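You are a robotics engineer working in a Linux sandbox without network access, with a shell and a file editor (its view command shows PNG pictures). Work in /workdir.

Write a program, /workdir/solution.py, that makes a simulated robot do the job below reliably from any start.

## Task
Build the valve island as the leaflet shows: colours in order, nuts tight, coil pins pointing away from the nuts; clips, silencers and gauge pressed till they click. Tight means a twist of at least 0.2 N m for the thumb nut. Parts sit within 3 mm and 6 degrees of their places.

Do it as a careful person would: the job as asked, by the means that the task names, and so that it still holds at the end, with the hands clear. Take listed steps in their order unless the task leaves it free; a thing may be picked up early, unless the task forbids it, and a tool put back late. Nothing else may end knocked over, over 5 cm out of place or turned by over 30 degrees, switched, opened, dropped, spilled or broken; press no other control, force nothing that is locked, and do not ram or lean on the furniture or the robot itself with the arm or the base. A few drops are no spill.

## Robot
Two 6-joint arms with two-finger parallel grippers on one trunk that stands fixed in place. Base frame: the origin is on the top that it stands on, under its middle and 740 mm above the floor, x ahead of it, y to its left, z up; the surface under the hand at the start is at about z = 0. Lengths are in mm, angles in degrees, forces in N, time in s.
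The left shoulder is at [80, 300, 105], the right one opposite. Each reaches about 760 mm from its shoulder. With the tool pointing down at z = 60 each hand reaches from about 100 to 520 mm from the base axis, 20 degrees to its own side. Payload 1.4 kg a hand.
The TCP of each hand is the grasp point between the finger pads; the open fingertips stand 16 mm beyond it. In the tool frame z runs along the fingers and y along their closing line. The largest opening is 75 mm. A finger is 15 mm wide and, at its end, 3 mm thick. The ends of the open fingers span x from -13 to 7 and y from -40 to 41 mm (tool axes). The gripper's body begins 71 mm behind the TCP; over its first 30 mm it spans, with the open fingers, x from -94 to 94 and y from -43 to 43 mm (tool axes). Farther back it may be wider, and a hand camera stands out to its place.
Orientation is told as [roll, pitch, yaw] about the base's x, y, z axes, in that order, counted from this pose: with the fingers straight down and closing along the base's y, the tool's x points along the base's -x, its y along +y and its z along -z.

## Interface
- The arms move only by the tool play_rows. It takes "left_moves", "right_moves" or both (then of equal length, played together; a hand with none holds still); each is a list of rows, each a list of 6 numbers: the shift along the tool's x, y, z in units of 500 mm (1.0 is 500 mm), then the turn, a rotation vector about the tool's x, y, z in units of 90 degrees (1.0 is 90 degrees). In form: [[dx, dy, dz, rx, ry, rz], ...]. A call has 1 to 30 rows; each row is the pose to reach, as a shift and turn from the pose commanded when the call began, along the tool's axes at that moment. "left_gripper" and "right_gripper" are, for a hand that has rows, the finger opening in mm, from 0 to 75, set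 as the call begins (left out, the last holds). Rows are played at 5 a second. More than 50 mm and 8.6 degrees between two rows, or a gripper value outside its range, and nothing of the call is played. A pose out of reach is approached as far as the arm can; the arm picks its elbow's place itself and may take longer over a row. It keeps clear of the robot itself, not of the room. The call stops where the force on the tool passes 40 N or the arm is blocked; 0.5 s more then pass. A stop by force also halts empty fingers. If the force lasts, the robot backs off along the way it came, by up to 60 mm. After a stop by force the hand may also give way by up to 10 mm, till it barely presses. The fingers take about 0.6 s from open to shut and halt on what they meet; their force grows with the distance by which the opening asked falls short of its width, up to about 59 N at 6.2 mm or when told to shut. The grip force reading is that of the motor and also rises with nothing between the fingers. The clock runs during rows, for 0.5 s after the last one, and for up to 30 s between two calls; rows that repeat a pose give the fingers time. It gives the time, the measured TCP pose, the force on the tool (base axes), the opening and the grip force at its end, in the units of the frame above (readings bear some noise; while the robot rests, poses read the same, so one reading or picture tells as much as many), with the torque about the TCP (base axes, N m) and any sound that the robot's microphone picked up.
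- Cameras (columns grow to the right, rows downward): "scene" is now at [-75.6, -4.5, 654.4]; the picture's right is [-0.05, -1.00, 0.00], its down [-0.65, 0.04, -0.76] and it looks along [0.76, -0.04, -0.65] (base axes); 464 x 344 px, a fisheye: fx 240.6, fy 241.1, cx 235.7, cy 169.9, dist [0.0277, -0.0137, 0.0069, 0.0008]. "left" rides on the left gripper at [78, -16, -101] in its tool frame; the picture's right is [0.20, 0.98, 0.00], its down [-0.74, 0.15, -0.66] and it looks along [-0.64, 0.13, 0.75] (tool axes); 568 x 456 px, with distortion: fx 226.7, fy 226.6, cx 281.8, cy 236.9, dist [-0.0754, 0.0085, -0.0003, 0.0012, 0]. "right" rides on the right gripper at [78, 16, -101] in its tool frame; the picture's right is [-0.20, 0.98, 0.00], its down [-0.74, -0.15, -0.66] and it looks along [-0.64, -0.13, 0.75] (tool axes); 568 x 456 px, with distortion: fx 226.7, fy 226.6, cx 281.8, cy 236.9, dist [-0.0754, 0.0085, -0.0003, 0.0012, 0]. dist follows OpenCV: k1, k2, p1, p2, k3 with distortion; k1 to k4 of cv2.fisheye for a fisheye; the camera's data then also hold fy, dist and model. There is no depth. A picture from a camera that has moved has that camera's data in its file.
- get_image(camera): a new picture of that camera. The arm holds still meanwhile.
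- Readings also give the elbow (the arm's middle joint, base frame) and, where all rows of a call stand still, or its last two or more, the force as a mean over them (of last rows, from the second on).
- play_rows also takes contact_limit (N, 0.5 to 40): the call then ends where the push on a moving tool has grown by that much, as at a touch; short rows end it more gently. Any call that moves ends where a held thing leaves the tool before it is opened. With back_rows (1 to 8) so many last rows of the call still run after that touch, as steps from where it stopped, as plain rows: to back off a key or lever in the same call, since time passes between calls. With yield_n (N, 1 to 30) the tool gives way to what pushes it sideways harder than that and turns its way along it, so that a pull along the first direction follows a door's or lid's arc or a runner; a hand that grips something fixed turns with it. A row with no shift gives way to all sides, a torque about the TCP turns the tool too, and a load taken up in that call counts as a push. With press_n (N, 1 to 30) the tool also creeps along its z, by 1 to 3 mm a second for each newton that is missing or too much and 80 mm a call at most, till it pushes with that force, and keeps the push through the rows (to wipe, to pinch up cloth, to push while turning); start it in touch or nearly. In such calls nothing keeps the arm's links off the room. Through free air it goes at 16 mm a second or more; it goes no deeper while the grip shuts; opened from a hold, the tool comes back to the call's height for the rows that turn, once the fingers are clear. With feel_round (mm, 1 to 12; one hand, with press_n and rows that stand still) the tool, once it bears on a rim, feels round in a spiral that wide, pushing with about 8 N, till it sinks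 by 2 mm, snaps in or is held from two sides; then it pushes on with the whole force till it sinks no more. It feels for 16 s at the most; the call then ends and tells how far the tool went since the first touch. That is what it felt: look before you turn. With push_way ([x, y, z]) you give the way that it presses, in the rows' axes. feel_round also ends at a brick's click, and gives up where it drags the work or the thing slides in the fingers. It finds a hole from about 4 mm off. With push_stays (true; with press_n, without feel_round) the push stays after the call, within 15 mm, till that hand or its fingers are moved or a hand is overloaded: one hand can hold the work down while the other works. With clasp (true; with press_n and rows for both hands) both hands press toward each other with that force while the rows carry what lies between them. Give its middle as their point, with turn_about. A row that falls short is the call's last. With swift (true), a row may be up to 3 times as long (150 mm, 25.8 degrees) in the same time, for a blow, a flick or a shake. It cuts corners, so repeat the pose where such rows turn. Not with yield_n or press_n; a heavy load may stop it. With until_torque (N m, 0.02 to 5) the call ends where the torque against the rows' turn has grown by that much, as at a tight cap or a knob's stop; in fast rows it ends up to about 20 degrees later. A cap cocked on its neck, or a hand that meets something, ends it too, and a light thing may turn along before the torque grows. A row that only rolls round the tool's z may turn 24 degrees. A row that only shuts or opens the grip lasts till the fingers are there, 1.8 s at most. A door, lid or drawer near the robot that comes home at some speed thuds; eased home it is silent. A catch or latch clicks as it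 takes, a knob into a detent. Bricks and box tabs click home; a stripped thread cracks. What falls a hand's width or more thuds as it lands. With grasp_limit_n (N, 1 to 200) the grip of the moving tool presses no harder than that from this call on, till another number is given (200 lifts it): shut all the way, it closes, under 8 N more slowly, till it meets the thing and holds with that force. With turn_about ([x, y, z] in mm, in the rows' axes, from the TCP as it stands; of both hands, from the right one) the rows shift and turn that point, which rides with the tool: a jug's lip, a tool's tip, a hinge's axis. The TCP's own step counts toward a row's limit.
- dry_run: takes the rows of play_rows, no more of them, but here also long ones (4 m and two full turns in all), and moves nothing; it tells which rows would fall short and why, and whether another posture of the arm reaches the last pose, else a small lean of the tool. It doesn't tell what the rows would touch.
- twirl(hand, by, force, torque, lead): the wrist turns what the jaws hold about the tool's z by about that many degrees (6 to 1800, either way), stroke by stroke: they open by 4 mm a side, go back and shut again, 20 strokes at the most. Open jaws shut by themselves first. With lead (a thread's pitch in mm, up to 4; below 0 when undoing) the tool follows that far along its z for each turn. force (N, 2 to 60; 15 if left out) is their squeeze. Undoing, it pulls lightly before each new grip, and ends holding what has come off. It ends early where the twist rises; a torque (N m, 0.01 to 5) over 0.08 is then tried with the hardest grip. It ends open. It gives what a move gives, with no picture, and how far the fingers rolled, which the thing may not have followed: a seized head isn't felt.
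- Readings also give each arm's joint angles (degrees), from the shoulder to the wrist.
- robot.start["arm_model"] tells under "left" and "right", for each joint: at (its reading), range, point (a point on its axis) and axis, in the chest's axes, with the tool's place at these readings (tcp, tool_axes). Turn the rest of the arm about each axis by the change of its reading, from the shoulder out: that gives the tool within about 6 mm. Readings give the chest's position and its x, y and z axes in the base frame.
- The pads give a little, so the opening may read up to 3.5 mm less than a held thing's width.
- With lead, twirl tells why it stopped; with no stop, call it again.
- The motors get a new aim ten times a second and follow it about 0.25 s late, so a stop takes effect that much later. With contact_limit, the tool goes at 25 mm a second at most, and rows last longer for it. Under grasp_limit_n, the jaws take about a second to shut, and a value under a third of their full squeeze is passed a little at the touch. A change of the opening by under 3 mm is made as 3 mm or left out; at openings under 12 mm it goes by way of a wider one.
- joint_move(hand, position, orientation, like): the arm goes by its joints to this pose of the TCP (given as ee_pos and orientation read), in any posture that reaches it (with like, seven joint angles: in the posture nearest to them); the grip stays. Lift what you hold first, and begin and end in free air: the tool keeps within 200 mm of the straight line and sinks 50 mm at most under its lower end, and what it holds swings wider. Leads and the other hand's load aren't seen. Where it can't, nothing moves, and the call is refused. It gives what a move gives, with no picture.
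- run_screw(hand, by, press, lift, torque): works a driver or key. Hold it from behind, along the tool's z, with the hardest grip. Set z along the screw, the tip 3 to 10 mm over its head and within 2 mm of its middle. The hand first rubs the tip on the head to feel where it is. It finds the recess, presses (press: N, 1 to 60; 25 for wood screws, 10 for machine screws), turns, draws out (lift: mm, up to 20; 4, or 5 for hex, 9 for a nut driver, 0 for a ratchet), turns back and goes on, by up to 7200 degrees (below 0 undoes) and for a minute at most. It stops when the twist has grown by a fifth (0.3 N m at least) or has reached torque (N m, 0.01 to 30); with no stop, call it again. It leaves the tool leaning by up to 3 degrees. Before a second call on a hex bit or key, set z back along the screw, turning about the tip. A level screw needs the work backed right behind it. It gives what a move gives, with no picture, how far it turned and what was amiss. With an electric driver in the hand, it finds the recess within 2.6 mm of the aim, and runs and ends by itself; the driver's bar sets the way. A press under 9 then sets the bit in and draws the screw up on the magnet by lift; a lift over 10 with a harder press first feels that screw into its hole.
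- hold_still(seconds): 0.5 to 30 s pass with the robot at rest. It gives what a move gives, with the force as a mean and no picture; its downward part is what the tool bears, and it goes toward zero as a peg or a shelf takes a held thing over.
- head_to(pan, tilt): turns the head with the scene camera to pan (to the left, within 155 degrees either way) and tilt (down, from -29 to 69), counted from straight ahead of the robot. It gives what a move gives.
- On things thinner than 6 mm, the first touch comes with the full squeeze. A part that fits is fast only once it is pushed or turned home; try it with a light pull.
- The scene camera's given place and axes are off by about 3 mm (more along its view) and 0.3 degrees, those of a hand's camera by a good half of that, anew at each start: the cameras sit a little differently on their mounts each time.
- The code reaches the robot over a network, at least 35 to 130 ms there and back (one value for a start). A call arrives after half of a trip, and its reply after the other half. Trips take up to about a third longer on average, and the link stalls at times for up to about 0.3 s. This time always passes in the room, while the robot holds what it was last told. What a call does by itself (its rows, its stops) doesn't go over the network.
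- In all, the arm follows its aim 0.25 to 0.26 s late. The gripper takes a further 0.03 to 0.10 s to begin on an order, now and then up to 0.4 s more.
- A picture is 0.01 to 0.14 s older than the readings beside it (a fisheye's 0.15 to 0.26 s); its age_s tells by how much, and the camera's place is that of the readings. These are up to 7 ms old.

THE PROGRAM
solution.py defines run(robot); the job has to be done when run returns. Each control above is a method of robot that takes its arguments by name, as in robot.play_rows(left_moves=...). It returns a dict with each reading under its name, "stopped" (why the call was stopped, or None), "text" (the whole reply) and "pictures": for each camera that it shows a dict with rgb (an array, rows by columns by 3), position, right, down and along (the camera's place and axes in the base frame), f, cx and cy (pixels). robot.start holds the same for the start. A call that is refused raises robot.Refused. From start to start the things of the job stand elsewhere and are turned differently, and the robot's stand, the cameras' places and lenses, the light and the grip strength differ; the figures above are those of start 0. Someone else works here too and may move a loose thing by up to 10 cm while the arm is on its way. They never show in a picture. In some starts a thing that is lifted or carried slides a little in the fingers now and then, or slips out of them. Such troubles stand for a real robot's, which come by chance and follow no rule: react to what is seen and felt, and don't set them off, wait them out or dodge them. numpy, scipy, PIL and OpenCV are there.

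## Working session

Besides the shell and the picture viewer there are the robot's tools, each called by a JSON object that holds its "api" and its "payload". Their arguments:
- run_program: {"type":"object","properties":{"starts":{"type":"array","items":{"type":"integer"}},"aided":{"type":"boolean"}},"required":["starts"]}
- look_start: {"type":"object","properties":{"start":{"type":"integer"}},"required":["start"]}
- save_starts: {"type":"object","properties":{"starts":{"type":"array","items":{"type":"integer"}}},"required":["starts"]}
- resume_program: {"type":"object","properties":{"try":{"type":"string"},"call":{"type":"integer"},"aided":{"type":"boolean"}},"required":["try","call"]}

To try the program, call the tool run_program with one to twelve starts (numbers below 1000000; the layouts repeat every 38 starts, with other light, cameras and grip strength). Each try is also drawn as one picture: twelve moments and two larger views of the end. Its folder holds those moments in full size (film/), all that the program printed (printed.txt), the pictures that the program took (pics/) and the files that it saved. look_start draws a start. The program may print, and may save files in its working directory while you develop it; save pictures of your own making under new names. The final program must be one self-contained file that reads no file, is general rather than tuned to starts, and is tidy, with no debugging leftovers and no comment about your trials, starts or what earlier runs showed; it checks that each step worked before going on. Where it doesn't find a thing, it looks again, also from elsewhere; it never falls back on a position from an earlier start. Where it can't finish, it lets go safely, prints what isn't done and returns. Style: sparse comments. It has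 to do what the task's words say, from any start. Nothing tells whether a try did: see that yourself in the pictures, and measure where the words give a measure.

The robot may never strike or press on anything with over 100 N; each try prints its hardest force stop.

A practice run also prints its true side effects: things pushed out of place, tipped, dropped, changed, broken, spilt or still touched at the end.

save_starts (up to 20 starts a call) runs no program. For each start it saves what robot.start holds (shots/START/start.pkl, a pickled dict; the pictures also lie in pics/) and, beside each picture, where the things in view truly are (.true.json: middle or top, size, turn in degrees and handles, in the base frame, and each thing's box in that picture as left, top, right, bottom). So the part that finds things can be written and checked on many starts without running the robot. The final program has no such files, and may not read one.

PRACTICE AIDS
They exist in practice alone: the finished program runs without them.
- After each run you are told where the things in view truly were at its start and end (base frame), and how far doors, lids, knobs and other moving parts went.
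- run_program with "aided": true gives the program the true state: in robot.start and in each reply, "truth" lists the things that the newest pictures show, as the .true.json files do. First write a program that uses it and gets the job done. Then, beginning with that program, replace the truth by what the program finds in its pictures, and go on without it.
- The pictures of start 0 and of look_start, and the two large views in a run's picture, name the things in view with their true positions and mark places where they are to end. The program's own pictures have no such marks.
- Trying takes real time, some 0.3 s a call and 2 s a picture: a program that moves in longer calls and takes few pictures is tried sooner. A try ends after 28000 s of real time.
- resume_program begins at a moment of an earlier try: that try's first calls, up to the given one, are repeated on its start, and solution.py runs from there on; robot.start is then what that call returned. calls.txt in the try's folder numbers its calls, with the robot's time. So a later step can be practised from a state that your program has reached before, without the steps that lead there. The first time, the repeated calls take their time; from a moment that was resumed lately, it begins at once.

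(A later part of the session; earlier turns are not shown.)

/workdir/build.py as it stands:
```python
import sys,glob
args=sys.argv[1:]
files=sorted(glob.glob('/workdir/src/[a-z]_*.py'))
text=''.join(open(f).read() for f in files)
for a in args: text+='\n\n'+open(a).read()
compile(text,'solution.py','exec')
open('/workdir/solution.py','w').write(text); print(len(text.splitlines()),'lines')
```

{"api": "run_program", "payload": {"starts": [201,87,202,126,204,90,210,96,132,94,114,76], "aided": true}}

```text
start 201: the program crashed; ended at 17 s after 7 calls; force stops 0; side effects: none; picture: runs/019_start201/film.png
truly, at the start (base frame, mm): blue pilot valve middle [448.0, -153.0, 35.0], turned -61.0 degrees; black valve coil middle [146.0, -472.0, 15.0], turned -168.0 degrees; silver pilot valve middle [213.0, -146.0, 35.0], turned -31.0 degrees; red pilot valve middle [214.0, 113.0, 35.0], turned 32.0 degrees; green valve coil middle [370.0, -488.0, 15.0], turned -87.0 degrees; silver pilot valve middle [389.0, 33.0, 35.0], turned 74.0 degrees; black valve coil middle [193.0, -279.0, 15.0], turned 28.0 degrees; thumb nut middle [463.0, 132.0, 9.0], turned 110.0 degrees; coil clip middle [241.0, -569.0, 7.0], turned 2.0 degrees; thumb nut middle [486.0, 0.0, 9.0], turned -91.0 degrees; coil clip middle [644.0, -526.0, 7.0], turned 25.0 degrees; thumb nut middle [242.0, 222.0, 9.0], turned -62.0 degrees; coil clip middle [543.0, -508.0, 7.0], turned -108.0 degrees; thumb nut middle [155.0, -75.0, 9.0], turned -68.0 degrees; coil clip middle [303.0, -564.0, 7.0], turned 101.0 degrees; plug-in silencer middle [196.0, -387.0, 9.0], turned 135.0 degrees
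truly, at the end (base frame, mm): blue pilot valve middle [448.0, -153.0, 35.0], turned -61.0 degrees; black valve coil middle [146.0, -472.0, 15.0], turned -168.0 degrees; silver pilot valve middle [213.0, -146.0, 35.0], turned -31.0 degrees; red pilot valve middle [214.0, 113.0, 35.0], turned 32.0 degrees; green valve coil middle [370.0, -488.0, 15.0], turned -87.0 degrees; silver pilot valve middle [389.0, 33.0, 35.0], turned 74.0 degrees; black valve coil middle [193.0, -279.0, 15.0], turned 28.0 degrees; thumb nut middle [463.0, 132.0, 9.0], turned 110.0 degrees; coil clip middle [241.0, -569.0, 7.0], turned 2.0 degrees; thumb nut middle [486.0, 0.0, 9.0], turned -91.0 degrees; coil clip middle [644.0, -526.0, 7.0], turned 25.0 degrees; thumb nut middle [242.0, 222.0, 9.0], turned -62.0 degrees; coil clip middle [543.0, -508.0, 7.0], turned -108.0 degrees; thumb nut middle [155.0, -75.0, 9.0], turned -68.0 degrees; coil clip middle [303.0, -564.0, 7.0], turned 101.0 degrees; plug-in silencer middle [196.0, -387.0, 9.0], turned 135.0 degrees
Traceback (most recent call last):
  File "solution.py", line 2508, in g
    try: r = f(s, *a, **k)
             ~^^^^^^^^^^^^
  File "solution.py", line 1857, in prepare
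    self.make_room(arm)
    ~~~~~~~~~~~~~~^^^^^
  File "solution.py", line 1821, in make_room
    self.travel(arm, arm.park)
    ~~~~~~~~~~~^^^^^^^^^^^^^^^
  File "solution.py", line 1808, in travel
    arm.jump(arm.q)
    ~~~~~~~~^^^^^^^
  File "solution.py", line 2514, in g
    if after: after(s, r, *a, **k)
              ~~~~~^^^^^^^^^^^^^^^
  File "solution.py", line 2560, in <lambda>
    _wrap(Arm, 'jump', lambda s, r, q: T(' jump', s.name))
                                       ~^^^^^^^^^^^^^^^^^
  File "solution.py", line 2503, in T
    TRACE.append('%d #%d ' % (_REC.time, len(_REC.log) - 1) + ' '.join(map(f, a)))
                              ^^^^
NameError: name '_REC' is not defined. Did you mean: '_Rec'?

During handling of the above exception, another exception occurred:

Traceback (most recent call last):
  File "solution.py", line 2584, in run
    W = Builder(robot); W.prepare()
                        ~~~~~~~~~^^
  File "solution.py", line 2511, in g
    if not isinstance(e, (Trouble, Unfinished)): T('ODD', _tb.format_exc())
                                                 ~^^^^^^^^^^^^^^^^^^^^^^^^^
  File "solution.py", line 2503, in T
    TRACE.append('%d #%d ' % (_REC.time, len(_REC.log) - 1) + ' '.join(map(f, a)))
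                              ^^^^
NameError: name '_REC' is not defined. Did you mean: '_Rec'?

start 87: the program crashed; ended at 18 s after 7 calls; force stops 0; side effects: none; picture: runs/019_start87/film.png
truly, at the start (base frame, mm): blue pilot valve middle [448.0, -153.0, 35.0], turned -61.0 degrees; black valve coil middle [146.0, -472.0, 15.0], turned -168.0 degrees; silver pilot valve middle [213.0, -146.0, 35.0], turned -31.0 degrees; red pilot valve middle [214.0, 113.0, 35.0], turned 32.0 degrees; green valve coil middle [370.0, -488.0, 15.0], turned -87.0 degrees; silver pilot valve middle [389.0, 33.0, 35.0], turned 74.0 degrees; black valve coil middle [193.0, -279.0, 15.0], turned 28.0 degrees; thumb nut middle [463.0, 132.0, 9.0], turned 110.0 degrees; coil clip middle [241.0, -569.0, 7.0], turned 2.0 degrees; thumb nut middle [486.0, 0.0, 9.0], turned -91.0 degrees; coil clip middle [644.0, -526.0, 7.0], turned 25.0 degrees; thumb nut middle [242.0, 222.0, 9.0], turned -62.0 degrees; coil clip middle [543.0, -508.0, 7.0], turned -108.0 degrees; thumb nut middle [155.0, -75.0, 9.0], turned -68.0 degrees; coil clip middle [303.0, -564.0, 7.0], turned 101.0 degrees; plug-in silencer middle [196.0, -387.0, 9.0], turned 135.0 degrees
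truly, at the end (base frame, mm): blue pilot valve middle [448.0, -153.0, 35.0], turned -61.0 degrees; black valve coil middle [146.0, -472.0, 15.0], turned -168.0 degrees; silver pilot valve middle [213.0, -146.0, 35.0], turned -31.0 degrees; red pilot valve middle [214.0, 113.0, 35.0], turned 32.0 degrees; green valve coil middle [370.0, -488.0, 15.0], turned -87.0 degrees; silver pilot valve middle [389.0, 33.0, 35.0], turned 74.0 degrees; black valve coil middle [193.0, -279.0, 15.0], turned 28.0 degrees; thumb nut middle [463.0, 132.0, 9.0], turned 110.0 degrees; coil clip middle [241.0, -569.0, 7.0], turned 2.0 degrees; thumb nut middle [486.0, 0.0, 9.0], turned -91.0 degrees; coil clip middle [644.0, -526.0, 7.0], turned 25.0 degrees; thumb nut middle [242.0, 222.0, 9.0], turned -62.0 degrees; coil clip middle [543.0, -508.0, 7.0], turned -108.0 degrees; thumb nut middle [155.0, -75.0, 9.0], turned -68.0 degrees; coil clip middle [303.0, -564.0, 7.0], turned 101.0 degrees; plug-in silencer middle [196.0, -387.0, 9.0], turned 135.0 degrees
Traceback (most recent call last):
  File "solution.py", line 2508, in g
    try: r = f(s, *a, **k)
             ~^^^^^^^^^^^^
  File "solution.py", line 1857, in prepare
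    self.make_room(arm)
    ~~~~~~~~~~~~~~^^^^^
  File "solution.py", line 1821, in make_room
    self.travel(arm, arm.park)
    ~~~~~~~~~~~^^^^^^^^^^^^^^^
  File "solution.py", line 1808, in travel
    arm.jump(arm.q)
    ~~~~~~~~^^^^^^^
  File "solution.py", line 2514, in g
    if after: after(s, r, *a, **k)
              ~~~~~^^^^^^^^^^^^^^^
  File "solution.py", line 2560, in <lambda>
    _wrap(Arm, 'jump', lambda s, r, q: T(' jump', s.name))
                                       ~^^^^^^^^^^^^^^^^^
  File "solution.py", line 2503, in T
    TRACE.append('%d #%d ' % (_REC.time, len(_REC.log) - 1) + ' '.join(map(f, a)))
                              ^^^^
NameError: name '_REC' is not defined. Did you mean: '_Rec'?

During handling of the above exception, another exception occurred:

Traceback (most recent call last):
  File "solution.py", line 2584, in run
    W = Builder(robot); W.prepare()
                        ~~~~~~~~~^^
  File "solution.py", line 2511, in g
    if not isinstance(e, (Trouble, Unfinished)): T('ODD', _tb.format_exc())
                                                 ~^^^^^^^^^^^^^^^^^^^^^^^^^
  File "solution.py", line 2503, in T
    TRACE.append('%d #%d ' % (_REC.time, len(_REC.log) - 1) + ' '.join(map(f, a)))
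                              ^^^^
NameError: name '_REC' is not defined. Did you mean: '_Rec'?

start 202: the program crashed; ended at 16 s after 7 calls; force stops 0; side effects: none; picture: runs/019_start202/film.png
truly, at the start (base frame, mm): blue pilot valve middle [171.0, -217.0, 35.0], turned 133.0 degrees; black valve coil middle [191.0, -442.0, 15.0], turned -168.0 degrees; silver pilot valve middle [286.0, 303.0, 35.0], turned -164.0 degrees; green valve coil middle [118.0, -531.0, 15.0], turned 101.0 degrees; red pilot valve middle [48.0, -112.0, 35.0], turned 85.0 degrees; green valve coil middle [428.0, -309.0, 15.0], turned -42.0 degrees; silver pilot valve middle [411.0, 97.0, 35.0], turned 11.0 degrees; black valve coil middle [165.0, -660.0, 15.0], turned 159.0 degrees; thumb nut middle [224.0, 222.0, 9.0], turned 39.0 degrees; coil clip middle [133.0, -387.0, 7.0], turned 152.0 degrees; thumb nut middle [236.0, 54.0, 9.0], turned -19.0 degrees; coil clip middle [467.0, -600.0, 7.0], turned -98.0 degrees; thumb nut middle [336.0, 124.0, 9.0], turned -78.0 degrees; coil clip middle [207.0, -348.0, 7.0], turned -63.0 degrees; thumb nut middle [324.0, 26.0, 9.0], turned -157.0 degrees; coil clip middle [4.0, -355.0, 7.0], turned -169.0 degrees
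truly, at the end (base frame, mm): blue pilot valve middle [171.0, -217.0, 35.0], turned 133.0 degrees; black valve coil middle [191.0, -442.0, 15.0], turned -168.0 degrees; silver pilot valve middle [286.0, 303.0, 35.0], turned -164.0 degrees; green valve coil middle [118.0, -531.0, 15.0], turned 101.0 degrees; red pilot valve middle [48.0, -112.0, 35.0], turned 85.0 degrees; green valve coil middle [428.0, -309.0, 15.0], turned -42.0 degrees; silver pilot valve middle [411.0, 97.0, 35.0], turned 11.0 degrees; black valve coil middle [165.0, -660.0, 15.0], turned 159.0 degrees; thumb nut middle [224.0, 222.0, 9.0], turned 39.0 degrees; coil clip middle [133.0, -387.0, 7.0], turned 152.0 degrees; thumb nut middle [236.0, 54.0, 9.0], turned -19.0 degrees; coil clip middle [467.0, -600.0, 7.0], turned -98.0 degrees; thumb nut middle [336.0, 124.0, 9.0], turned -78.0 degrees; coil clip middle [207.0, -348.0, 7.0], turned -63.0 degrees; thumb nut middle [324.0, 26.0, 9.0], turned -157.0 degrees; coil clip middle [4.0, -355.0, 7.0], turned -169.0 degrees
Traceback (most recent call last):
  File "solution.py", line 2508, in g
    try: r = f(s, *a, **k)
             ~^^^^^^^^^^^^
  File "solution.py", line 1857, in prepare
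    self.make_room(arm)
    ~~~~~~~~~~~~~~^^^^^
  File "solution.py", line 1821, in make_room
    self.travel(arm, arm.park)
    ~~~~~~~~~~~^^^^^^^^^^^^^^^
  File "solution.py", line 1808, in travel
    arm.jump(arm.q)
    ~~~~~~~~^^^^^^^
  File "solution.py", line 2514, in g
    if after: after(s, r, *a, **k)
              ~~~~~^^^^^^^^^^^^^^^
  File "solution.py", line 2560, in <lambda>
    _wrap(Arm, 'jump', lambda s, r, q: T(' jump', s.name))
                                       ~^^^^^^^^^^^^^^^^^
  File "solution.py", line 2503, in T
    TRACE.append('%d #%d ' % (_REC.time, len(_REC.log) - 1) + ' '.join(map(f, a)))
                              ^^^^
NameError: name '_REC' is not defined. Did you mean: '_Rec'?

During handling of the above exception, another exception occurred:

Traceback (most recent call last):
  File "solution.py", line 2584, in run
    W = Builder(robot); W.prepare()
                        ~~~~~~~~~^^
  File "solution.py", line 2511, in g
    if not isinstance(e, (Trouble, Unfinished)): T('ODD', _tb.format_exc())
                                                 ~^^^^^^^^^^^^^^^^^^^^^^^^^
  File "solution.py", line 2503, in T
    TRACE.append('%d #%d ' % (_REC.time, len(_REC.log) - 1) + ' '.join(map(f, a)))
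                              ^^^^
NameError: name '_REC' is not defined. Did you mean: '_Rec'?

start 126: the program crashed; ended at 18 s after 7 calls; force stops 0; side effects: none; picture: runs/019_start126/film.png
truly, at the start (base frame, mm): blue pilot valve middle [171.0, -217.0, 35.0], turned 133.0 degrees; black valve coil middle [191.0, -442.0, 15.0], turned -168.0 degrees; silver pilot valve middle [286.0, 303.0, 35.0], turned -164.0 degrees; green valve coil middle [118.0, -531.0, 15.0], turned 101.0 degrees; red pilot valve middle [48.0, -112.0, 35.0], turned 85.0 degrees; green valve coil middle [428.0, -309.0, 15.0], turned -42.0 degrees; silver pilot valve middle [411.0, 97.0, 35.0], turned 11.0 degrees; black valve coil middle [165.0, -660.0, 15.0], turned 159.0 degrees; thumb nut middle [224.0, 222.0, 9.0], turned 39.0 degrees; coil clip middle [133.0, -387.0, 7.0], turned 152.0 degrees; thumb nut middle [236.0, 54.0, 9.0], turned -19.0 degrees; coil clip middle [467.0, -600.0, 7.0], turned -98.0 degrees; thumb nut middle [336.0, 124.0, 9.0], turned -78.0 degrees; coil clip middle [207.0, -348.0, 7.0], turned -63.0 degrees; thumb nut middle [324.0, 26.0, 9.0], turned -157.0 degrees; coil clip middle [4.0, -355.0, 7.0], turned -169.0 degrees
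truly, at the end (base frame, mm): blue pilot valve middle [171.0, -217.0, 35.0], turned 133.0 degrees; black valve coil middle [191.0, -442.0, 15.0], turned -168.0 degrees; silver pilot valve middle [286.0, 303.0, 35.0], turned -164.0 degrees; green valve coil middle [118.0, -531.0, 15.0], turned 101.0 degrees; red pilot valve middle [48.0, -112.0, 35.0], turned 85.0 degrees; green valve coil middle [428.0, -309.0, 15.0], turned -42.0 degrees; silver pilot valve middle [411.0, 97.0, 35.0], turned 11.0 degrees; black valve coil middle [165.0, -660.0, 15.0], turned 159.0 degrees; thumb nut middle [224.0, 222.0, 9.0], turned 39.0 degrees; coil clip middle [133.0, -387.0, 7.0], turned 152.0 degrees; thumb nut middle [236.0, 54.0, 9.0], turned -19.0 degrees; coil clip middle [467.0, -600.0, 7.0], turned -98.0 degrees; thumb nut middle [336.0, 124.0, 9.0], turned -78.0 degrees; coil clip middle [207.0, -348.0, 7.0], turned -63.0 degrees; thumb nut middle [324.0, 26.0, 9.0], turned -157.0 degrees; coil clip middle [4.0, -355.0, 7.0], turned -169.0 degrees
Traceback (most recent call last):
  File "solution.py", line 2508, in g
    try: r = f(s, *a, **k)
             ~^^^^^^^^^^^^
  File "solution.py", line 1857, in prepare
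    self.make_room(arm)
    ~~~~~~~~~~~~~~^^^^^
  File "solution.py", line 1821, in make_room
    self.travel(arm, arm.park)
    ~~~~~~~~~~~^^^^^^^^^^^^^^^
  File "solution.py", line 1808, in travel
    arm.jump(arm.q)
    ~~~~~~~~^^^^^^^
  File "solution.py", line 2514, in g
    if after: after(s, r, *a, **k)
              ~~~~~^^^^^^^^^^^^^^^
  File "solution.py", line 2560, in <lambda>
    _wrap(Arm, 'jump', lambda s, r, q: T(' jump', s.name))
                                       ~^^^^^^^^^^^^^^^^^
  File "solution.py", line 2503, in T
    TRACE.append('%d #%d ' % (_REC.time, len(_REC.log) - 1) + ' '.join(map(f, a)))
                              ^^^^
NameError: name '_REC' is not defined. Did you mean: '_Rec'?

During handling of the above exception, another exception occurred:

Traceback (most recent call last):
  File "solution.py", line 2584, in run
    W = Builder(robot); W.prepare()
                        ~~~~~~~~~^^
  File "solution.py", line 2511, in g
    if not isinstance(e, (Trouble, Unfinished)): T('ODD', _tb.format_exc())
                                                 ~^^^^^^^^^^^^^^^^^^^^^^^^^
  File "solution.py", line 2503, in T
    TRACE.append('%d #%d ' % (_REC.time, len(_REC.log) - 1) + ' '.join(map(f, a)))
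                              ^^^^
NameError: name '_REC' is not defined. Did you mean: '_Rec'?

start 204: the program crashed; ended at 17 s after 7 calls; force stops 0; side effects: none; picture: runs/019_start204/film.png
truly, at the start (base frame, mm): blue pilot valve middle [455.0, 63.0, 35.0], turned -41.0 degrees; black valve coil middle [295.0, -349.0, 15.0], turned -83.0 degrees; silver pilot valve middle [338.0, 291.0, 35.0], turned -95.0 degrees; green valve coil middle [192.0, 30.0, 15.0], turned 117.0 degrees; red pilot valve middle [176.0, 207.0, 35.0], turned -154.0 degrees; green valve coil middle [292.0, -158.0, 15.0], turned 173.0 degrees; silver pilot valve middle [445.0, 400.0, 35.0], turned 153.0 degrees; black valve coil middle [125.0, -202.0, 15.0], turned -144.0 degrees; thumb nut middle [309.0, 425.0, 9.0], turned 103.0 degrees; thumb nut middle [470.0, 132.0, 9.0], turned 170.0 degrees; coil clip middle [76.0, 9.0, 7.0], turned -159.0 degrees; coil clip middle [175.0, -313.0, 7.0], turned -170.0 degrees; thumb nut middle [572.0, 307.0, 9.0], turned 32.0 degrees; coil clip middle [379.0, -283.0, 7.0], turned -80.0 degrees; plug-in silencer middle [284.0, -231.0, 9.0], turned -78.0 degrees; plug-in silencer middle [389.0, -159.0, 9.0], turned -126.0 degrees
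truly, at the end (base frame, mm): blue pilot valve middle [455.0, 63.0, 35.0], turned -41.0 degrees; black valve coil middle [295.0, -349.0, 15.0], turned -83.0 degrees; silver pilot valve middle [338.0, 291.0, 35.0], turned -95.0 degrees; green valve coil middle [192.0, 30.0, 15.0], turned 117.0 degrees; red pilot valve middle [176.0, 207.0, 35.0], turned -154.0 degrees; green valve coil middle [292.0, -158.0, 15.0], turned 173.0 degrees; silver pilot valve middle [445.0, 400.0, 35.0], turned 153.0 degrees; black valve coil middle [125.0, -202.0, 15.0], turned -144.0 degrees; thumb nut middle [309.0, 425.0, 9.0], turned 103.0 degrees; thumb nut middle [470.0, 132.0, 9.0], turned 170.0 degrees; coil clip middle [76.0, 9.0, 7.0], turned -159.0 degrees; thumb nut middle [572.0, 307.0, 9.0], turned 32.0 degrees; coil clip middle [379.0, -283.0, 7.0], turned -80.0 degrees; plug-in silencer middle [284.0, -231.0, 9.0], turned -78.0 degrees; plug-in silencer middle [389.0, -159.0, 9.0], turned -126.0 degrees; pressure gauge middle [601.0, -290.0, 22.0], turned 145.0 degrees
Traceback (most recent call last):
  File "solution.py", line 2508, in g
    try: r = f(s, *a, **k)
             ~^^^^^^^^^^^^
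  File "solution.py", line 1857, in prepare
    self.make_room(arm)
    ~~~~~~~~~~~~~~^^^^^
  File "solution.py", line 1821, in make_room
    self.travel(arm, arm.park)
    ~~~~~~~~~~~^^^^^^^^^^^^^^^
  File "solution.py", line 1808, in travel
    arm.jump(arm.q)
    ~~~~~~~~^^^^^^^
  File "solution.py", line 2514, in g
    if after: after(s, r, *a, **k)
              ~~~~~^^^^^^^^^^^^^^^
  File "solution.py", line 2560, in <lambda>
    _wrap(Arm, 'jump', lambda s, r, q: T(' jump', s.name))
                                       ~^^^^^^^^^^^^^^^^^
  File "solution.py", line 2503, in T
    TRACE.append('%d #%d ' % (_REC.time, len(_REC.log) - 1) + ' '.join(map(f, a)))
                              ^^^^
NameError: name '_REC' is not defined. Did you mean: '_Rec'?

During handling of the above exception, another exception occurred:

Traceback (most recent call last):
  File "solution.py", line 2584, in run
    W = Builder(robot); W.prepare()
                        ~~~~~~~~~^^
  File "solution.py", line 2511, in g
    if not isinstance(e, (Trouble, Unfinished)): T('ODD', _tb.format_exc())
                                                 ~^^^^^^^^^^^^^^^^^^^^^^^^^
  File "solution.py", line 2503, in T
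    TRACE.append('%d #%d ' % (_REC.time, len(_REC.log) - 1) + ' '.join(map(f, a)))
                              ^^^^
NameError: name '_REC' is not defined. Did you mean: '_Rec'?

start 90: the program crashed; ended at 19 s after 7 calls; force stops 0; side effects: none; picture: runs/019_start90/film.png
truly, at the start (base frame, mm): blue pilot valve middle [455.0, 63.0, 35.0], turned -41.0 degrees; black valve coil middle [295.0, -349.0, 15.0], turned -83.0 degrees; silver pilot valve middle [338.0, 291.0, 35.0], turned -95.0 degrees; green valve coil middle [192.0, 30.0, 15.0], turned 117.0 degrees; red pilot valve middle [176.0, 207.0, 35.0], turned -154.0 degrees; green valve coil middle [292.0, -158.0, 15.0], turned 173.0 degrees; silver pilot valve middle [445.0, 400.0, 35.0], turned 153.0 degrees; black valve coil middle [125.0, -202.0, 15.0], turned -144.0 degrees; thumb nut middle [309.0, 425.0, 9.0], turned 103.0 degrees; coil clip middle [255.0, -44.0, 7.0], turned 176.0 degrees; thumb nut middle [470.0, 132.0, 9.0], turned 170.0 degrees; coil clip middle [76.0, 9.0, 7.0], turned -159.0 degrees; coil clip middle [175.0, -313.0, 7.0], turned -170.0 degrees; thumb nut middle [572.0, 307.0, 9.0], turned 32.0 degrees; coil clip middle [379.0, -283.0, 7.0], turned -80.0 degrees; plug-in silencer middle [284.0, -231.0, 9.0], turned -78.0 degrees
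truly, at the end (base frame, mm): blue pilot valve middle [455.0, 63.0, 35.0], turned -41.0 degrees; black valve coil middle [295.0, -349.0, 15.0], turned -83.0 degrees; silver pilot valve middle [338.0, 291.0, 35.0], turned -95.0 degrees; green valve coil middle [192.0, 30.0, 15.0], turned 117.0 degrees; red pilot valve middle [176.0, 207.0, 35.0], turned -154.0 degrees; green valve coil middle [292.0, -158.0, 15.0], turned 173.0 degrees; silver pilot valve middle [445.0, 400.0, 35.0], turned 153.0 degrees; black valve coil middle [125.0, -202.0, 15.0], turned -144.0 degrees; thumb nut middle [309.0, 425.0, 9.0], turned 103.0 degrees; coil clip middle [255.0, -44.0, 7.0], turned 176.0 degrees; thumb nut middle [470.0, 132.0, 9.0], turned 170.0 degrees; coil clip middle [76.0, 9.0, 7.0], turned -159.0 degrees; thumb nut middle [185.0, 354.0, 9.0], turned -148.0 degrees; thumb nut middle [572.0, 307.0, 9.0], turned 32.0 degrees; coil clip middle [379.0, -283.0, 7.0], turned -80.0 degrees; plug-in silencer middle [284.0, -231.0, 9.0], turned -78.0 degrees
Traceback (most recent call last):
  File "solution.py", line 2508, in g
    try: r = f(s, *a, **k)
             ~^^^^^^^^^^^^
  File "solution.py", line 1857, in prepare
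    self.make_room(arm)
    ~~~~~~~~~~~~~~^^^^^
  File "solution.py", line 1821, in make_room
    self.travel(arm, arm.park)
    ~~~~~~~~~~~^^^^^^^^^^^^^^^
  File "solution.py", line 1808, in travel
    arm.jump(arm.q)
    ~~~~~~~~^^^^^^^
  File "solution.py", line 2514, in g
    if after: after(s, r, *a, **k)
              ~~~~~^^^^^^^^^^^^^^^
  File "solution.py", line 2560, in <lambda>
    _wrap(Arm, 'jump', lambda s, r, q: T(' jump', s.name))
                                       ~^^^^^^^^^^^^^^^^^
  File "solution.py", line 2503, in T
    TRACE.append('%d #%d ' % (_REC.time, len(_REC.log) - 1) + ' '.join(map(f, a)))
                              ^^^^
NameError: name '_REC' is not defined. Did you mean: '_Rec'?

During handling of the above exception, another exception occurred:

Traceback (most recent call last):
  File "solution.py", line 2584, in run
    W = Builder(robot); W.prepare()
                        ~~~~~~~~~^^
  File "solution.py", line 2511, in g
    if not isinstance(e, (Trouble, Unfinished)): T('ODD', _tb.format_exc())
                                                 ~^^^^^^^^^^^^^^^^^^^^^^^^^
  File "solution.py", line 2503, in T
    TRACE.append('%d #%d ' % (_REC.time, len(_REC.log) - 1) + ' '.join(map(f, a)))
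                              ^^^^
NameError: name '_REC' is not defined. Did you mean: '_Rec'?

start 210: the program crashed; ended at 23 s after 7 calls; force stops 0; side effects: none; picture: runs/019_start210/film.png
truly, at the start (base frame, mm): blue pilot valve middle [467.0, 337.0, 35.0], turned 134.0 degrees; black valve coil middle [443.0, 184.0, 15.0], turned 42.0 degrees; silver pilot valve middle [128.0, 78.0, 35.0], turned -122.0 degrees; green valve coil middle [247.0, 214.0, 15.0], turned -156.0 degrees; red pilot valve middle [394.0, 389.0, 35.0], turned 87.0 degrees; green valve coil middle [610.0, -122.0, 15.0], turned -42.0 degrees; silver pilot valve middle [485.0, 435.0, 35.0], turned 14.0 degrees; black valve coil middle [102.0, -159.0, 15.0], turned -143.0 degrees; thumb nut middle [131.0, 159.0, 9.0], turned 28.0 degrees; coil clip middle [272.0, -158.0, 7.0], turned -18.0 degrees; thumb nut middle [295.0, 515.0, 9.0], turned 87.0 degrees; coil clip middle [256.0, 28.0, 7.0], turned -159.0 degrees; thumb nut middle [303.0, 355.0, 9.0], turned -42.0 degrees; coil clip middle [302.0, -68.0, 7.0], turned 171.0 degrees; thumb nut middle [289.0, 414.0, 9.0], turned -3.0 degrees; coil clip middle [175.0, -23.0, 7.0], turned 101.0 degrees
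truly, at the end (base frame, mm): blue pilot valve middle [467.0, 337.0, 35.0], turned 134.0 degrees; black valve coil middle [443.0, 184.0, 15.0], turned 42.0 degrees; silver pilot valve middle [128.0, 78.0, 35.0], turned -122.0 degrees; green valve coil middle [247.0, 214.0, 15.0], turned -156.0 degrees; red pilot valve middle [394.0, 389.0, 35.0], turned 87.0 degrees; green valve coil middle [610.0, -122.0, 15.0], turned -42.0 degrees; silver pilot valve middle [485.0, 435.0, 35.0], turned 14.0 degrees; black valve coil middle [102.0, -159.0, 15.0], turned -143.0 degrees; thumb nut middle [131.0, 159.0, 9.0], turned 28.0 degrees; thumb nut middle [295.0, 515.0, 9.0], turned 87.0 degrees; coil clip middle [256.0, 28.0, 7.0], turned -159.0 degrees; thumb nut middle [303.0, 355.0, 9.0], turned -42.0 degrees; thumb nut middle [289.0, 414.0, 9.0], turned -3.0 degrees; coil clip middle [175.0, -23.0, 7.0], turned 101.0 degrees; plug-in silencer middle [210.0, 161.0, 9.0], turned 161.0 degrees; plug-in silencer middle [491.0, -123.0, 9.0], turned 176.0 degrees
Traceback (most recent call last):
  File "solution.py", line 2508, in g
    try: r = f(s, *a, **k)
             ~^^^^^^^^^^^^
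  File "solution.py", line 1857, in prepare
    self.make_room(arm)
    ~~~~~~~~~~~~~~^^^^^
  File "solution.py", line 1821, in make_room
    self.travel(arm, arm.park)
    ~~~~~~~~~~~^^^^^^^^^^^^^^^
  File "solution.py", line 1808, in travel
    arm.jump(arm.q)
    ~~~~~~~~^^^^^^^
  File "solution.py", line 2514, in g
    if after: after(s, r, *a, **k)
              ~~~~~^^^^^^^^^^^^^^^
  File "solution.py", line 2560, in <lambda>
    _wrap(Arm, 'jump', lambda s, r, q: T(' jump', s.name))
                                       ~^^^^^^^^^^^^^^^^^
  File "solution.py", line 2503, in T
    TRACE.append('%d #%d ' % (_REC.time, len(_REC.log) - 1) + ' '.join(map(f, a)))
                              ^^^^
NameError: name '_REC' is not defined. Did you mean: '_Rec'?

During handling of the above exception, another exception occurred:

Traceback (most recent call last):
  File "solution.py", line 2584, in run
    W = Builder(robot); W.prepare()
                        ~~~~~~~~~^^
  File "solution.py", line 2511, in g
    if not isinstance(e, (Trouble, Unfinished)): T('ODD', _tb.format_exc())
                                                 ~^^^^^^^^^^^^^^^^^^^^^^^^^
  File "solution.py", line 2503, in T
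    TRACE.append('%d #%d ' % (_REC.time, len(_REC.log) - 1) + ' '.join(map(f, a)))
                              ^^^^
NameError: name '_REC' is not defined. Did you mean: '_Rec'?

start 96: the program crashed; ended at 20 s after 7 calls; force stops 0; side effects: none; picture: runs/019_start96/film.png
truly, at the start (base frame, mm): blue pilot valve middle [467.0, 337.0, 35.0], turned 134.0 degrees; black valve coil middle [443.0, 184.0, 15.0], turned 42.0 degrees; silver pilot valve middle [128.0, 78.0, 35.0], turned -122.0 degrees; green valve coil middle [247.0, 214.0, 15.0], turned -156.0 degrees; red pilot valve middle [394.0, 389.0, 35.0], turned 87.0 degrees; green valve coil middle [610.0, -122.0, 15.0], turned -42.0 degrees; silver pilot valve middle [485.0, 435.0, 35.0], turned 14.0 degrees; black valve coil middle [102.0, -159.0, 15.0], turned -143.0 degrees; thumb nut middle [131.0, 159.0, 9.0], turned 28.0 degrees; coil clip middle [272.0, -158.0, 7.0], turned -18.0 degrees; thumb nut middle [295.0, 515.0, 9.0], turned 87.0 degrees; coil clip middle [256.0, 28.0, 7.0], turned -159.0 degrees; thumb nut middle [303.0, 355.0, 9.0], turned -42.0 degrees; coil clip middle [302.0, -68.0, 7.0], turned 171.0 degrees; thumb nut middle [289.0, 414.0, 9.0], turned -3.0 degrees; coil clip middle [175.0, -23.0, 7.0], turned 101.0 degrees
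truly, at the end (base frame, mm): blue pilot valve middle [467.0, 337.0, 35.0], turned 134.0 degrees; black valve coil middle [443.0, 184.0, 15.0], turned 42.0 degrees; silver pilot valve middle [128.0, 78.0, 35.0], turned -122.0 degrees; green valve coil middle [247.0, 214.0, 15.0], turned -156.0 degrees; red pilot valve middle [394.0, 389.0, 35.0], turned 87.0 degrees; green valve coil middle [610.0, -122.0, 15.0], turned -42.0 degrees; silver pilot valve middle [485.0, 435.0, 35.0], turned 14.0 degrees; black valve coil middle [102.0, -159.0, 15.0], turned -143.0 degrees; thumb nut middle [131.0, 159.0, 9.0], turned 28.0 degrees; thumb nut middle [295.0, 515.0, 9.0], turned 87.0 degrees; coil clip middle [256.0, 28.0, 7.0], turned -159.0 degrees; thumb nut middle [303.0, 355.0, 9.0], turned -42.0 degrees; coil clip middle [302.0, -68.0, 7.0], turned 171.0 degrees; thumb nut middle [289.0, 414.0, 9.0], turned -3.0 degrees; coil clip middle [175.0, -23.0, 7.0], turned 101.0 degrees; plug-in silencer middle [210.0, 161.0, 9.0], turned 161.0 degrees
Traceback (most recent call last):
  File "solution.py", line 2508, in g
    try: r = f(s, *a, **k)
             ~^^^^^^^^^^^^
  File "solution.py", line 1857, in prepare
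    self.make_room(arm)
    ~~~~~~~~~~~~~~^^^^^
  File "solution.py", line 1821, in make_room
    self.travel(arm, arm.park)
    ~~~~~~~~~~~^^^^^^^^^^^^^^^
  File "solution.py", line 1808, in travel
    arm.jump(arm.q)
    ~~~~~~~~^^^^^^^
  File "solution.py", line 2514, in g
    if after: after(s, r, *a, **k)
              ~~~~~^^^^^^^^^^^^^^^
  File "solution.py", line 2560, in <lambda>
    _wrap(Arm, 'jump', lambda s, r, q: T(' jump', s.name))
                                       ~^^^^^^^^^^^^^^^^^
  File "solution.py", line 2503, in T
    TRACE.append('%d #%d ' % (_REC.time, len(_REC.log) - 1) + ' '.join(map(f, a)))
                              ^^^^
NameError: name '_REC' is not defined. Did you mean: '_Rec'?

During handling of the above exception, another exception occurred:

Traceback (most recent call last):
  File "solution.py", line 2584, in run
    W = Builder(robot); W.prepare()
                        ~~~~~~~~~^^
  File "solution.py", line 2511, in g
    if not isinstance(e, (Trouble, Unfinished)): T('ODD', _tb.format_exc())
                                                 ~^^^^^^^^^^^^^^^^^^^^^^^^^
  File "solution.py", line 2503, in T
    TRACE.append('%d #%d ' % (_REC.time, len(_REC.log) - 1) + ' '.join(map(f, a)))
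                              ^^^^
NameError: name '_REC' is not defined. Did you mean: '_Rec'?

start 132: the program crashed; ended at 16 s after 7 calls; force stops 0; side effects: none; picture: runs/019_start132/film.png
truly, at the start (base frame, mm): blue pilot valve middle [226.0, -82.0, 35.0], turned 143.0 degrees; black valve coil middle [115.0, -492.0, 15.0], turned -67.0 degrees; silver pilot valve middle [347.0, -4.0, 35.0], turned -77.0 degrees; green valve coil middle [284.0, -680.0, 15.0], turned -76.0 degrees; red pilot valve middle [466.0, -220.0, 35.0], turned -151.0 degrees; green valve coil middle [193.0, -183.0, 15.0], turned 174.0 degrees; silver pilot valve middle [151.0, 138.0, 35.0], turned 126.0 degrees; black valve coil middle [209.0, -276.0, 15.0], turned 31.0 degrees; thumb nut middle [357.0, 100.0, 9.0], turned -34.0 degrees; coil clip middle [328.0, -468.0, 7.0], turned 18.0 degrees; thumb nut middle [469.0, -142.0, 9.0], turned 46.0 degrees; coil clip middle [133.0, -316.0, 7.0], turned -54.0 degrees; thumb nut middle [293.0, 55.0, 9.0], turned -85.0 degrees; coil clip middle [214.0, -466.0, 7.0], turned 140.0 degrees; thumb nut middle [249.0, 101.0, 9.0], turned 104.0 degrees; coil clip middle [240.0, -398.0, 7.0], turned -7.0 degrees
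truly, at the end (base frame, mm): blue pilot valve middle [226.0, -82.0, 35.0], turned 143.0 degrees; black valve coil middle [115.0, -492.0, 15.0], turned -67.0 degrees; silver pilot valve middle [347.0, -4.0, 35.0], turned -77.0 degrees; green valve coil middle [284.0, -680.0, 15.0], turned -76.0 degrees; red pilot valve middle [466.0, -220.0, 35.0], turned -151.0 degrees; green valve coil middle [193.0, -183.0, 15.0], turned 174.0 degrees; silver pilot valve middle [151.0, 138.0, 35.0], turned 126.0 degrees; black valve coil middle [209.0, -276.0, 15.0], turned 31.0 degrees; thumb nut middle [357.0, 100.0, 9.0], turned -34.0 degrees; coil clip middle [328.0, -468.0, 7.0], turned 18.0 degrees; thumb nut middle [469.0, -142.0, 9.0], turned 46.0 degrees; coil clip middle [133.0, -316.0, 7.0], turned -54.0 degrees; thumb nut middle [293.0, 55.0, 9.0], turned -85.0 degrees; coil clip middle [214.0, -466.0, 7.0], turned 140.0 degrees; thumb nut middle [249.0, 101.0, 9.0], turned 104.0 degrees; coil clip middle [240.0, -398.0, 7.0], turned -7.0 degrees
Traceback (most recent call last):
  File "solution.py", line 2508, in g
    try: r = f(s, *a, **k)
             ~^^^^^^^^^^^^
  File "solution.py", line 1857, in prepare
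    self.make_room(arm)
    ~~~~~~~~~~~~~~^^^^^
  File "solution.py", line 1821, in make_room
    self.travel(arm, arm.park)
    ~~~~~~~~~~~^^^^^^^^^^^^^^^
  File "solution.py", line 1808, in travel
    arm.jump(arm.q)
    ~~~~~~~~^^^^^^^
  File "solution.py", line 2514, in g
    if after: after(s, r, *a, **k)
              ~~~~~^^^^^^^^^^^^^^^
  File "solution.py", line 2560, in <lambda>
    _wrap(Arm, 'jump', lambda s, r, q: T(' jump', s.name))
                                       ~^^^^^^^^^^^^^^^^^
  File "solution.py", line 2503, in T
    TRACE.append('%d #%d ' % (_REC.time, len(_REC.log) - 1) + ' '.join(map(f, a)))
                              ^^^^
NameError: name '_REC' is not defined. Did you mean: '_Rec'?

During handling of the above exception, another exception occurred:

Traceback (most recent call last):
  File "solution.py", line 2584, in run
    W = Builder(robot); W.prepare()
                        ~~~~~~~~~^^
  File "solution.py", line 2511, in g
    if not isinstance(e, (Trouble, Unfinished)): T('ODD', _tb.format_exc())
                                                 ~^^^^^^^^^^^^^^^^^^^^^^^^^
  File "solution.py", line 2503, in T
    TRACE.append('%d #%d ' % (_REC.time, len(_REC.log) - 1) + ' '.join(map(f, a)))
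                              ^^^^
NameError: name '_REC' is not defined. Did you mean: '_Rec'?

start 94: the program crashed; ended at 16 s after 7 calls; force stops 0; side effects: none; picture: runs/019_start94/film.png
truly, at the start (base frame, mm): blue pilot valve middle [226.0, -82.0, 35.0], turned 143.0 degrees; black valve coil middle [115.0, -492.0, 15.0], turned -67.0 degrees; silver pilot valve middle [347.0, -4.0, 35.0], turned -77.0 degrees; green valve coil middle [284.0, -680.0, 15.0], turned -76.0 degrees; red pilot valve middle [466.0, -220.0, 35.0], turned -151.0 degrees; green valve coil middle [193.0, -183.0, 15.0], turned 174.0 degrees; silver pilot valve middle [151.0, 138.0, 35.0], turned 126.0 degrees; black valve coil middle [209.0, -276.0, 15.0], turned 31.0 degrees; thumb nut middle [357.0, 100.0, 9.0], turned -34.0 degrees; coil clip middle [328.0, -468.0, 7.0], turned 18.0 degrees; thumb nut middle [469.0, -142.0, 9.0], turned 46.0 degrees; coil clip middle [133.0, -316.0, 7.0], turned -54.0 degrees; thumb nut middle [293.0, 55.0, 9.0], turned -85.0 degrees; coil clip middle [214.0, -466.0, 7.0], turned 140.0 degrees; thumb nut middle [249.0, 101.0, 9.0], turned 104.0 degrees; coil clip middle [240.0, -398.0, 7.0], turned -7.0 degrees
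truly, at the end (base frame, mm): blue pilot valve middle [226.0, -82.0, 35.0], turned 143.0 degrees; black valve coil middle [115.0, -492.0, 15.0], turned -67.0 degrees; silver pilot valve middle [347.0, -4.0, 35.0], turned -77.0 degrees; green valve coil middle [284.0, -680.0, 15.0], turned -76.0 degrees; red pilot valve middle [466.0, -220.0, 35.0], turned -151.0 degrees; green valve coil middle [193.0, -183.0, 15.0], turned 174.0 degrees; silver pilot valve middle [151.0, 138.0, 35.0], turned 126.0 degrees; black valve coil middle [209.0, -276.0, 15.0], turned 31.0 degrees; thumb nut middle [357.0, 100.0, 9.0], turned -34.0 degrees; coil clip middle [328.0, -468.0, 7.0], turned 18.0 degrees; thumb nut middle [469.0, -142.0, 9.0], turned 46.0 degrees; coil clip middle [133.0, -316.0, 7.0], turned -54.0 degrees; thumb nut middle [293.0, 55.0, 9.0], turned -85.0 degrees; coil clip middle [214.0, -466.0, 7.0], turned 140.0 degrees; thumb nut middle [249.0, 101.0, 9.0], turned 104.0 degrees; coil clip middle [240.0, -398.0, 7.0], turned -7.0 degrees
Traceback (most recent call last):
  File "solution.py", line 2508, in g
    try: r = f(s, *a, **k)
             ~^^^^^^^^^^^^
  File "solution.py", line 1857, in prepare
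    self.make_room(arm)
    ~~~~~~~~~~~~~~^^^^^
  File "solution.py", line 1821, in make_room
    self.travel(arm, arm.park)
    ~~~~~~~~~~~^^^^^^^^^^^^^^^
  File "solution.py", line 1808, in travel
    arm.jump(arm.q)
    ~~~~~~~~^^^^^^^
  File "solution.py", line 2514, in g
    if after: after(s, r, *a, **k)
              ~~~~~^^^^^^^^^^^^^^^
  File "solution.py", line 2560, in <lambda>
    _wrap(Arm, 'jump', lambda s, r, q: T(' jump', s.name))
                                       ~^^^^^^^^^^^^^^^^^
  File "solution.py", line 2503, in T
    TRACE.append('%d #%d ' % (_REC.time, len(_REC.log) - 1) + ' '.join(map(f, a)))
                              ^^^^
NameError: name '_REC' is not defined. Did you mean: '_Rec'?

During handling of the above exception, another exception occurred:

Traceback (most recent call last):
  File "solution.py", line 2584, in run
    W = Builder(robot); W.prepare()
                        ~~~~~~~~~^^
  File "solution.py", line 2511, in g
    if not isinstance(e, (Trouble, Unfinished)): T('ODD', _tb.format_exc())
                                                 ~^^^^^^^^^^^^^^^^^^^^^^^^^
  File "solution.py", line 2503, in T
    TRACE.append('%d #%d ' % (_REC.time, len(_REC.log) - 1) + ' '.join(map(f, a)))
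                              ^^^^
NameError: name '_REC' is not defined. Did you mean: '_Rec'?

start 114: the program crashed; ended at 17 s after 7 calls; force stops 0; side effects: none; picture: runs/019_start114/film.png
truly, at the start (base frame, mm): blue pilot valve middle [151.0, -126.0, 35.0], turned -3.0 degrees; black valve coil middle [258.0, -623.0, 15.0], turned 164.0 degrees; silver pilot valve middle [447.0, -39.0, 35.0], turned -11.0 degrees; green valve coil middle [253.0, -469.0, 15.0], turned 168.0 degrees; red pilot valve middle [140.0, 8.0, 35.0], turned 110.0 degrees; green valve coil middle [176.0, -328.0, 15.0], turned -175.0 degrees; silver pilot valve middle [248.0, 130.0, 35.0], turned 33.0 degrees; black valve coil middle [215.0, -204.0, 15.0], turned -37.0 degrees; thumb nut middle [460.0, -173.0, 9.0], turned -77.0 degrees; thumb nut middle [371.0, 95.0, 9.0], turned 24.0 degrees; coil clip middle [91.0, -478.0, 7.0], turned -97.0 degrees; thumb nut middle [343.0, 157.0, 9.0], turned -2.0 degrees; coil clip middle [336.0, -479.0, 7.0], turned -22.0 degrees; thumb nut middle [458.0, 142.0, 9.0], turned 28.0 degrees; coil clip middle [259.0, -403.0, 7.0], turned 46.0 degrees; plug-in silencer middle [226.0, -266.0, 9.0], turned 170.0 degrees
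truly, at the end (base frame, mm): blue pilot valve middle [151.0, -126.0, 35.0], turned -3.0 degrees; black valve coil middle [258.0, -623.0, 15.0], turned 164.0 degrees; silver pilot valve middle [447.0, -39.0, 35.0], turned -11.0 degrees; green valve coil middle [253.0, -469.0, 15.0], turned 168.0 degrees; red pilot valve middle [140.0, 8.0, 35.0], turned 110.0 degrees; green valve coil middle [176.0, -328.0, 15.0], turned -175.0 degrees; silver pilot valve middle [248.0, 130.0, 35.0], turned 33.0 degrees; black valve coil middle [215.0, -204.0, 15.0], turned -37.0 degrees; thumb nut middle [460.0, -173.0, 9.0], turned -77.0 degrees; thumb nut middle [371.0, 95.0, 9.0], turned 24.0 degrees; coil clip middle [91.0, -478.0, 7.0], turned -97.0 degrees; thumb nut middle [343.0, 157.0, 9.0], turned -2.0 degrees; coil clip middle [336.0, -479.0, 7.0], turned -22.0 degrees; thumb nut middle [458.0, 142.0, 9.0], turned 28.0 degrees; coil clip middle [259.0, -403.0, 7.0], turned 46.0 degrees; plug-in silencer middle [226.0, -266.0, 9.0], turned 170.0 degrees
Traceback (most recent call last):
  File "solution.py", line 2508, in g
    try: r = f(s, *a, **k)
             ~^^^^^^^^^^^^
  File "solution.py", line 1857, in prepare
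    self.make_room(arm)
    ~~~~~~~~~~~~~~^^^^^
  File "solution.py", line 1821, in make_room
    self.travel(arm, arm.park)
    ~~~~~~~~~~~^^^^^^^^^^^^^^^
  File "solution.py", line 1808, in travel
    arm.jump(arm.q)
    ~~~~~~~~^^^^^^^
  File "solution.py", line 2514, in g
    if after: after(s, r, *a, **k)
              ~~~~~^^^^^^^^^^^^^^^
  File "solution.py", line 2560, in <lambda>
    _wrap(Arm, 'jump', lambda s, r, q: T(' jump', s.name))
                                       ~^^^^^^^^^^^^^^^^^
  File "solution.py", line 2503, in T
    TRACE.append('%d #%d ' % (_REC.time, len(_REC.log) - 1) + ' '.join(map(f, a)))
                              ^^^^
NameError: name '_REC' is not defined. Did you mean: '_Rec'?

During handling of the above exception, another exception occurred:

Traceback (most recent call last):
  File "solution.py", line 2584, in run
    W = Builder(robot); W.prepare()
                        ~~~~~~~~~^^
  File "solution.py", line 2511, in g
    if not isinstance(e, (Trouble, Unfinished)): T('ODD', _tb.format_exc())
                                                 ~^^^^^^^^^^^^^^^^^^^^^^^^^
  File "solution.py", line 2503, in T
    TRACE.append('%d #%d ' % (_REC.time, len(_REC.log) - 1) + ' '.join(map(f, a)))
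                              ^^^^
NameError: name '_REC' is not defined. Did you mean: '_Rec'?

start 76: the program crashed; ended at 18 s after 7 calls; force stops 0; side effects: none; picture: runs/019_start76/film.png
truly, at the start (base frame, mm): blue pilot valve middle [151.0, -126.0, 35.0], turned -3.0 degrees; black valve coil middle [258.0, -623.0, 15.0], turned 164.0 degrees; silver pilot valve middle [447.0, -39.0, 35.0], turned -11.0 degrees; green valve coil middle [253.0, -469.0, 15.0], turned 168.0 degrees; red pilot valve middle [140.0, 8.0, 35.0], turned 110.0 degrees; green valve coil middle [176.0, -328.0, 15.0], turned -175.0 degrees; silver pilot valve middle [248.0, 130.0, 35.0], turned 33.0 degrees; black valve coil middle [215.0, -204.0, 15.0], turned -37.0 degrees; thumb nut middle [460.0, -173.0, 9.0], turned -77.0 degrees; thumb nut middle [371.0, 95.0, 9.0], turned 24.0 degrees; coil clip middle [91.0, -478.0, 7.0], turned -97.0 degrees; thumb nut middle [343.0, 157.0, 9.0], turned -2.0 degrees; coil clip middle [336.0, -479.0, 7.0], turned -22.0 degrees; thumb nut middle [458.0, 142.0, 9.0], turned 28.0 degrees; coil clip middle [259.0, -403.0, 7.0], turned 46.0 degrees; plug-in silencer middle [226.0, -266.0, 9.0], turned 170.0 degrees
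truly, at the end (base frame, mm): blue pilot valve middle [151.0, -126.0, 35.0], turned -3.0 degrees; black valve coil middle [258.0, -623.0, 15.0], turned 164.0 degrees; silver pilot valve middle [447.0, -39.0, 35.0], turned -11.0 degrees; green valve coil middle [253.0, -469.0, 15.0], turned 168.0 degrees; red pilot valve middle [140.0, 8.0, 35.0], turned 110.0 degrees; green valve coil middle [176.0, -328.0, 15.0], turned -175.0 degrees; silver pilot valve middle [248.0, 130.0, 35.0], turned 33.0 degrees; black valve coil middle [215.0, -204.0, 15.0], turned -37.0 degrees; thumb nut middle [460.0, -173.0, 9.0], turned -77.0 degrees; thumb nut middle [371.0, 95.0, 9.0], turned 24.0 degrees; coil clip middle [91.0, -478.0, 7.0], turned -97.0 degrees; thumb nut middle [343.0, 157.0, 9.0], turned -2.0 degrees; coil clip middle [336.0, -479.0, 7.0], turned -22.0 degrees; thumb nut middle [458.0, 142.0, 9.0], turned 28.0 degrees; coil clip middle [259.0, -403.0, 7.0], turned 46.0 degrees; plug-in silencer middle [226.0, -266.0, 9.0], turned 170.0 degrees
Traceback (most recent call last):
  File "solution.py", line 2508, in g
    try: r = f(s, *a, **k)
             ~^^^^^^^^^^^^
  File "solution.py", line 1857, in prepare
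    self.make_room(arm)
    ~~~~~~~~~~~~~~^^^^^
  File "solution.py", line 1821, in make_room
    self.travel(arm, arm.park)
    ~~~~~~~~~~~^^^^^^^^^^^^^^^
  File "solution.py", line 1808, in travel
    arm.jump(arm.q)
    ~~~~~~~~^^^^^^^
  File "solution.py", line 2514, in g
    if after: after(s, r, *a, **k)
              ~~~~~^^^^^^^^^^^^^^^
  File "solution.py", line 2560, in <lambda>
    _wrap(Arm, 'jump', lambda s, r, q: T(' jump', s.name))
                                       ~^^^^^^^^^^^^^^^^^
  File "solution.py", line 2503, in T
    TRACE.append('%d #%d ' % (_REC.time, len(_REC.log) - 1) + ' '.join(map(f, a)))
                              ^^^^
NameError: name '_REC' is not defined. Did you mean: '_Rec'?

During handling of the above exception, another exception occurred:

Traceback (most recent call last):
  File "solution.py", line 2584, in run
    W = Builder(robot); W.prepare()
                        ~~~~~~~~~^^
  File "solution.py", line 2511, in g
    if not isinstance(e, (Trouble, Unfinished)): T('ODD', _tb.format_exc())
                                                 ~^^^^^^^^^^^^^^^^^^^^^^^^^
  File "solution.py", line 2503, in T
    TRACE.append('%d #%d ' % (_REC.time, len(_REC.log) - 1) + ' '.join(map(f, a)))
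                              ^^^^
NameError: name '_REC' is not defined. Did you mean: '_Rec'?
```

```bash
cd /workdir; python build.py x7.py rec.py; grep -n "^def run\|^_run\|^PATIENCE" solution.py; cat logs/a20a.txt | tail -12; python - <<'E'
import runpy
g=runpy.run_path('/workdir/solution.py'); print('T' in g, 'TABLE' in g, g['PATIENCE'])
E
```

```text
2597 lines
1796:PATIENCE, NO_PLAN = 3800, 70
2466:def run(robot):
2480:PATIENCE = 620
2485:def run(robot):
2589:_run = run
2590:def run(robot):
0 35s 10:r20W44+r-10
2 47s 3:l15W10+l-10
3 41s 0:l-40W10+l-10
7 68s 3:l-10W10+r-10 10:r40W44+r-15
10 29s 
11 29s 11:r0W44+r-10
12 31s 2:l0W10+r-10 15:r15ROUGH[4.-355.]+r-10
14 33s 
17 30s 
18 60s 11:r-10W44+r-10 15:r24ROUGH[133.-316.]+r-10
19 53s 14:r-39ROUGH[608.-585.]+r-10
20 24s 10:r-45W44+l-40
True True 620
```

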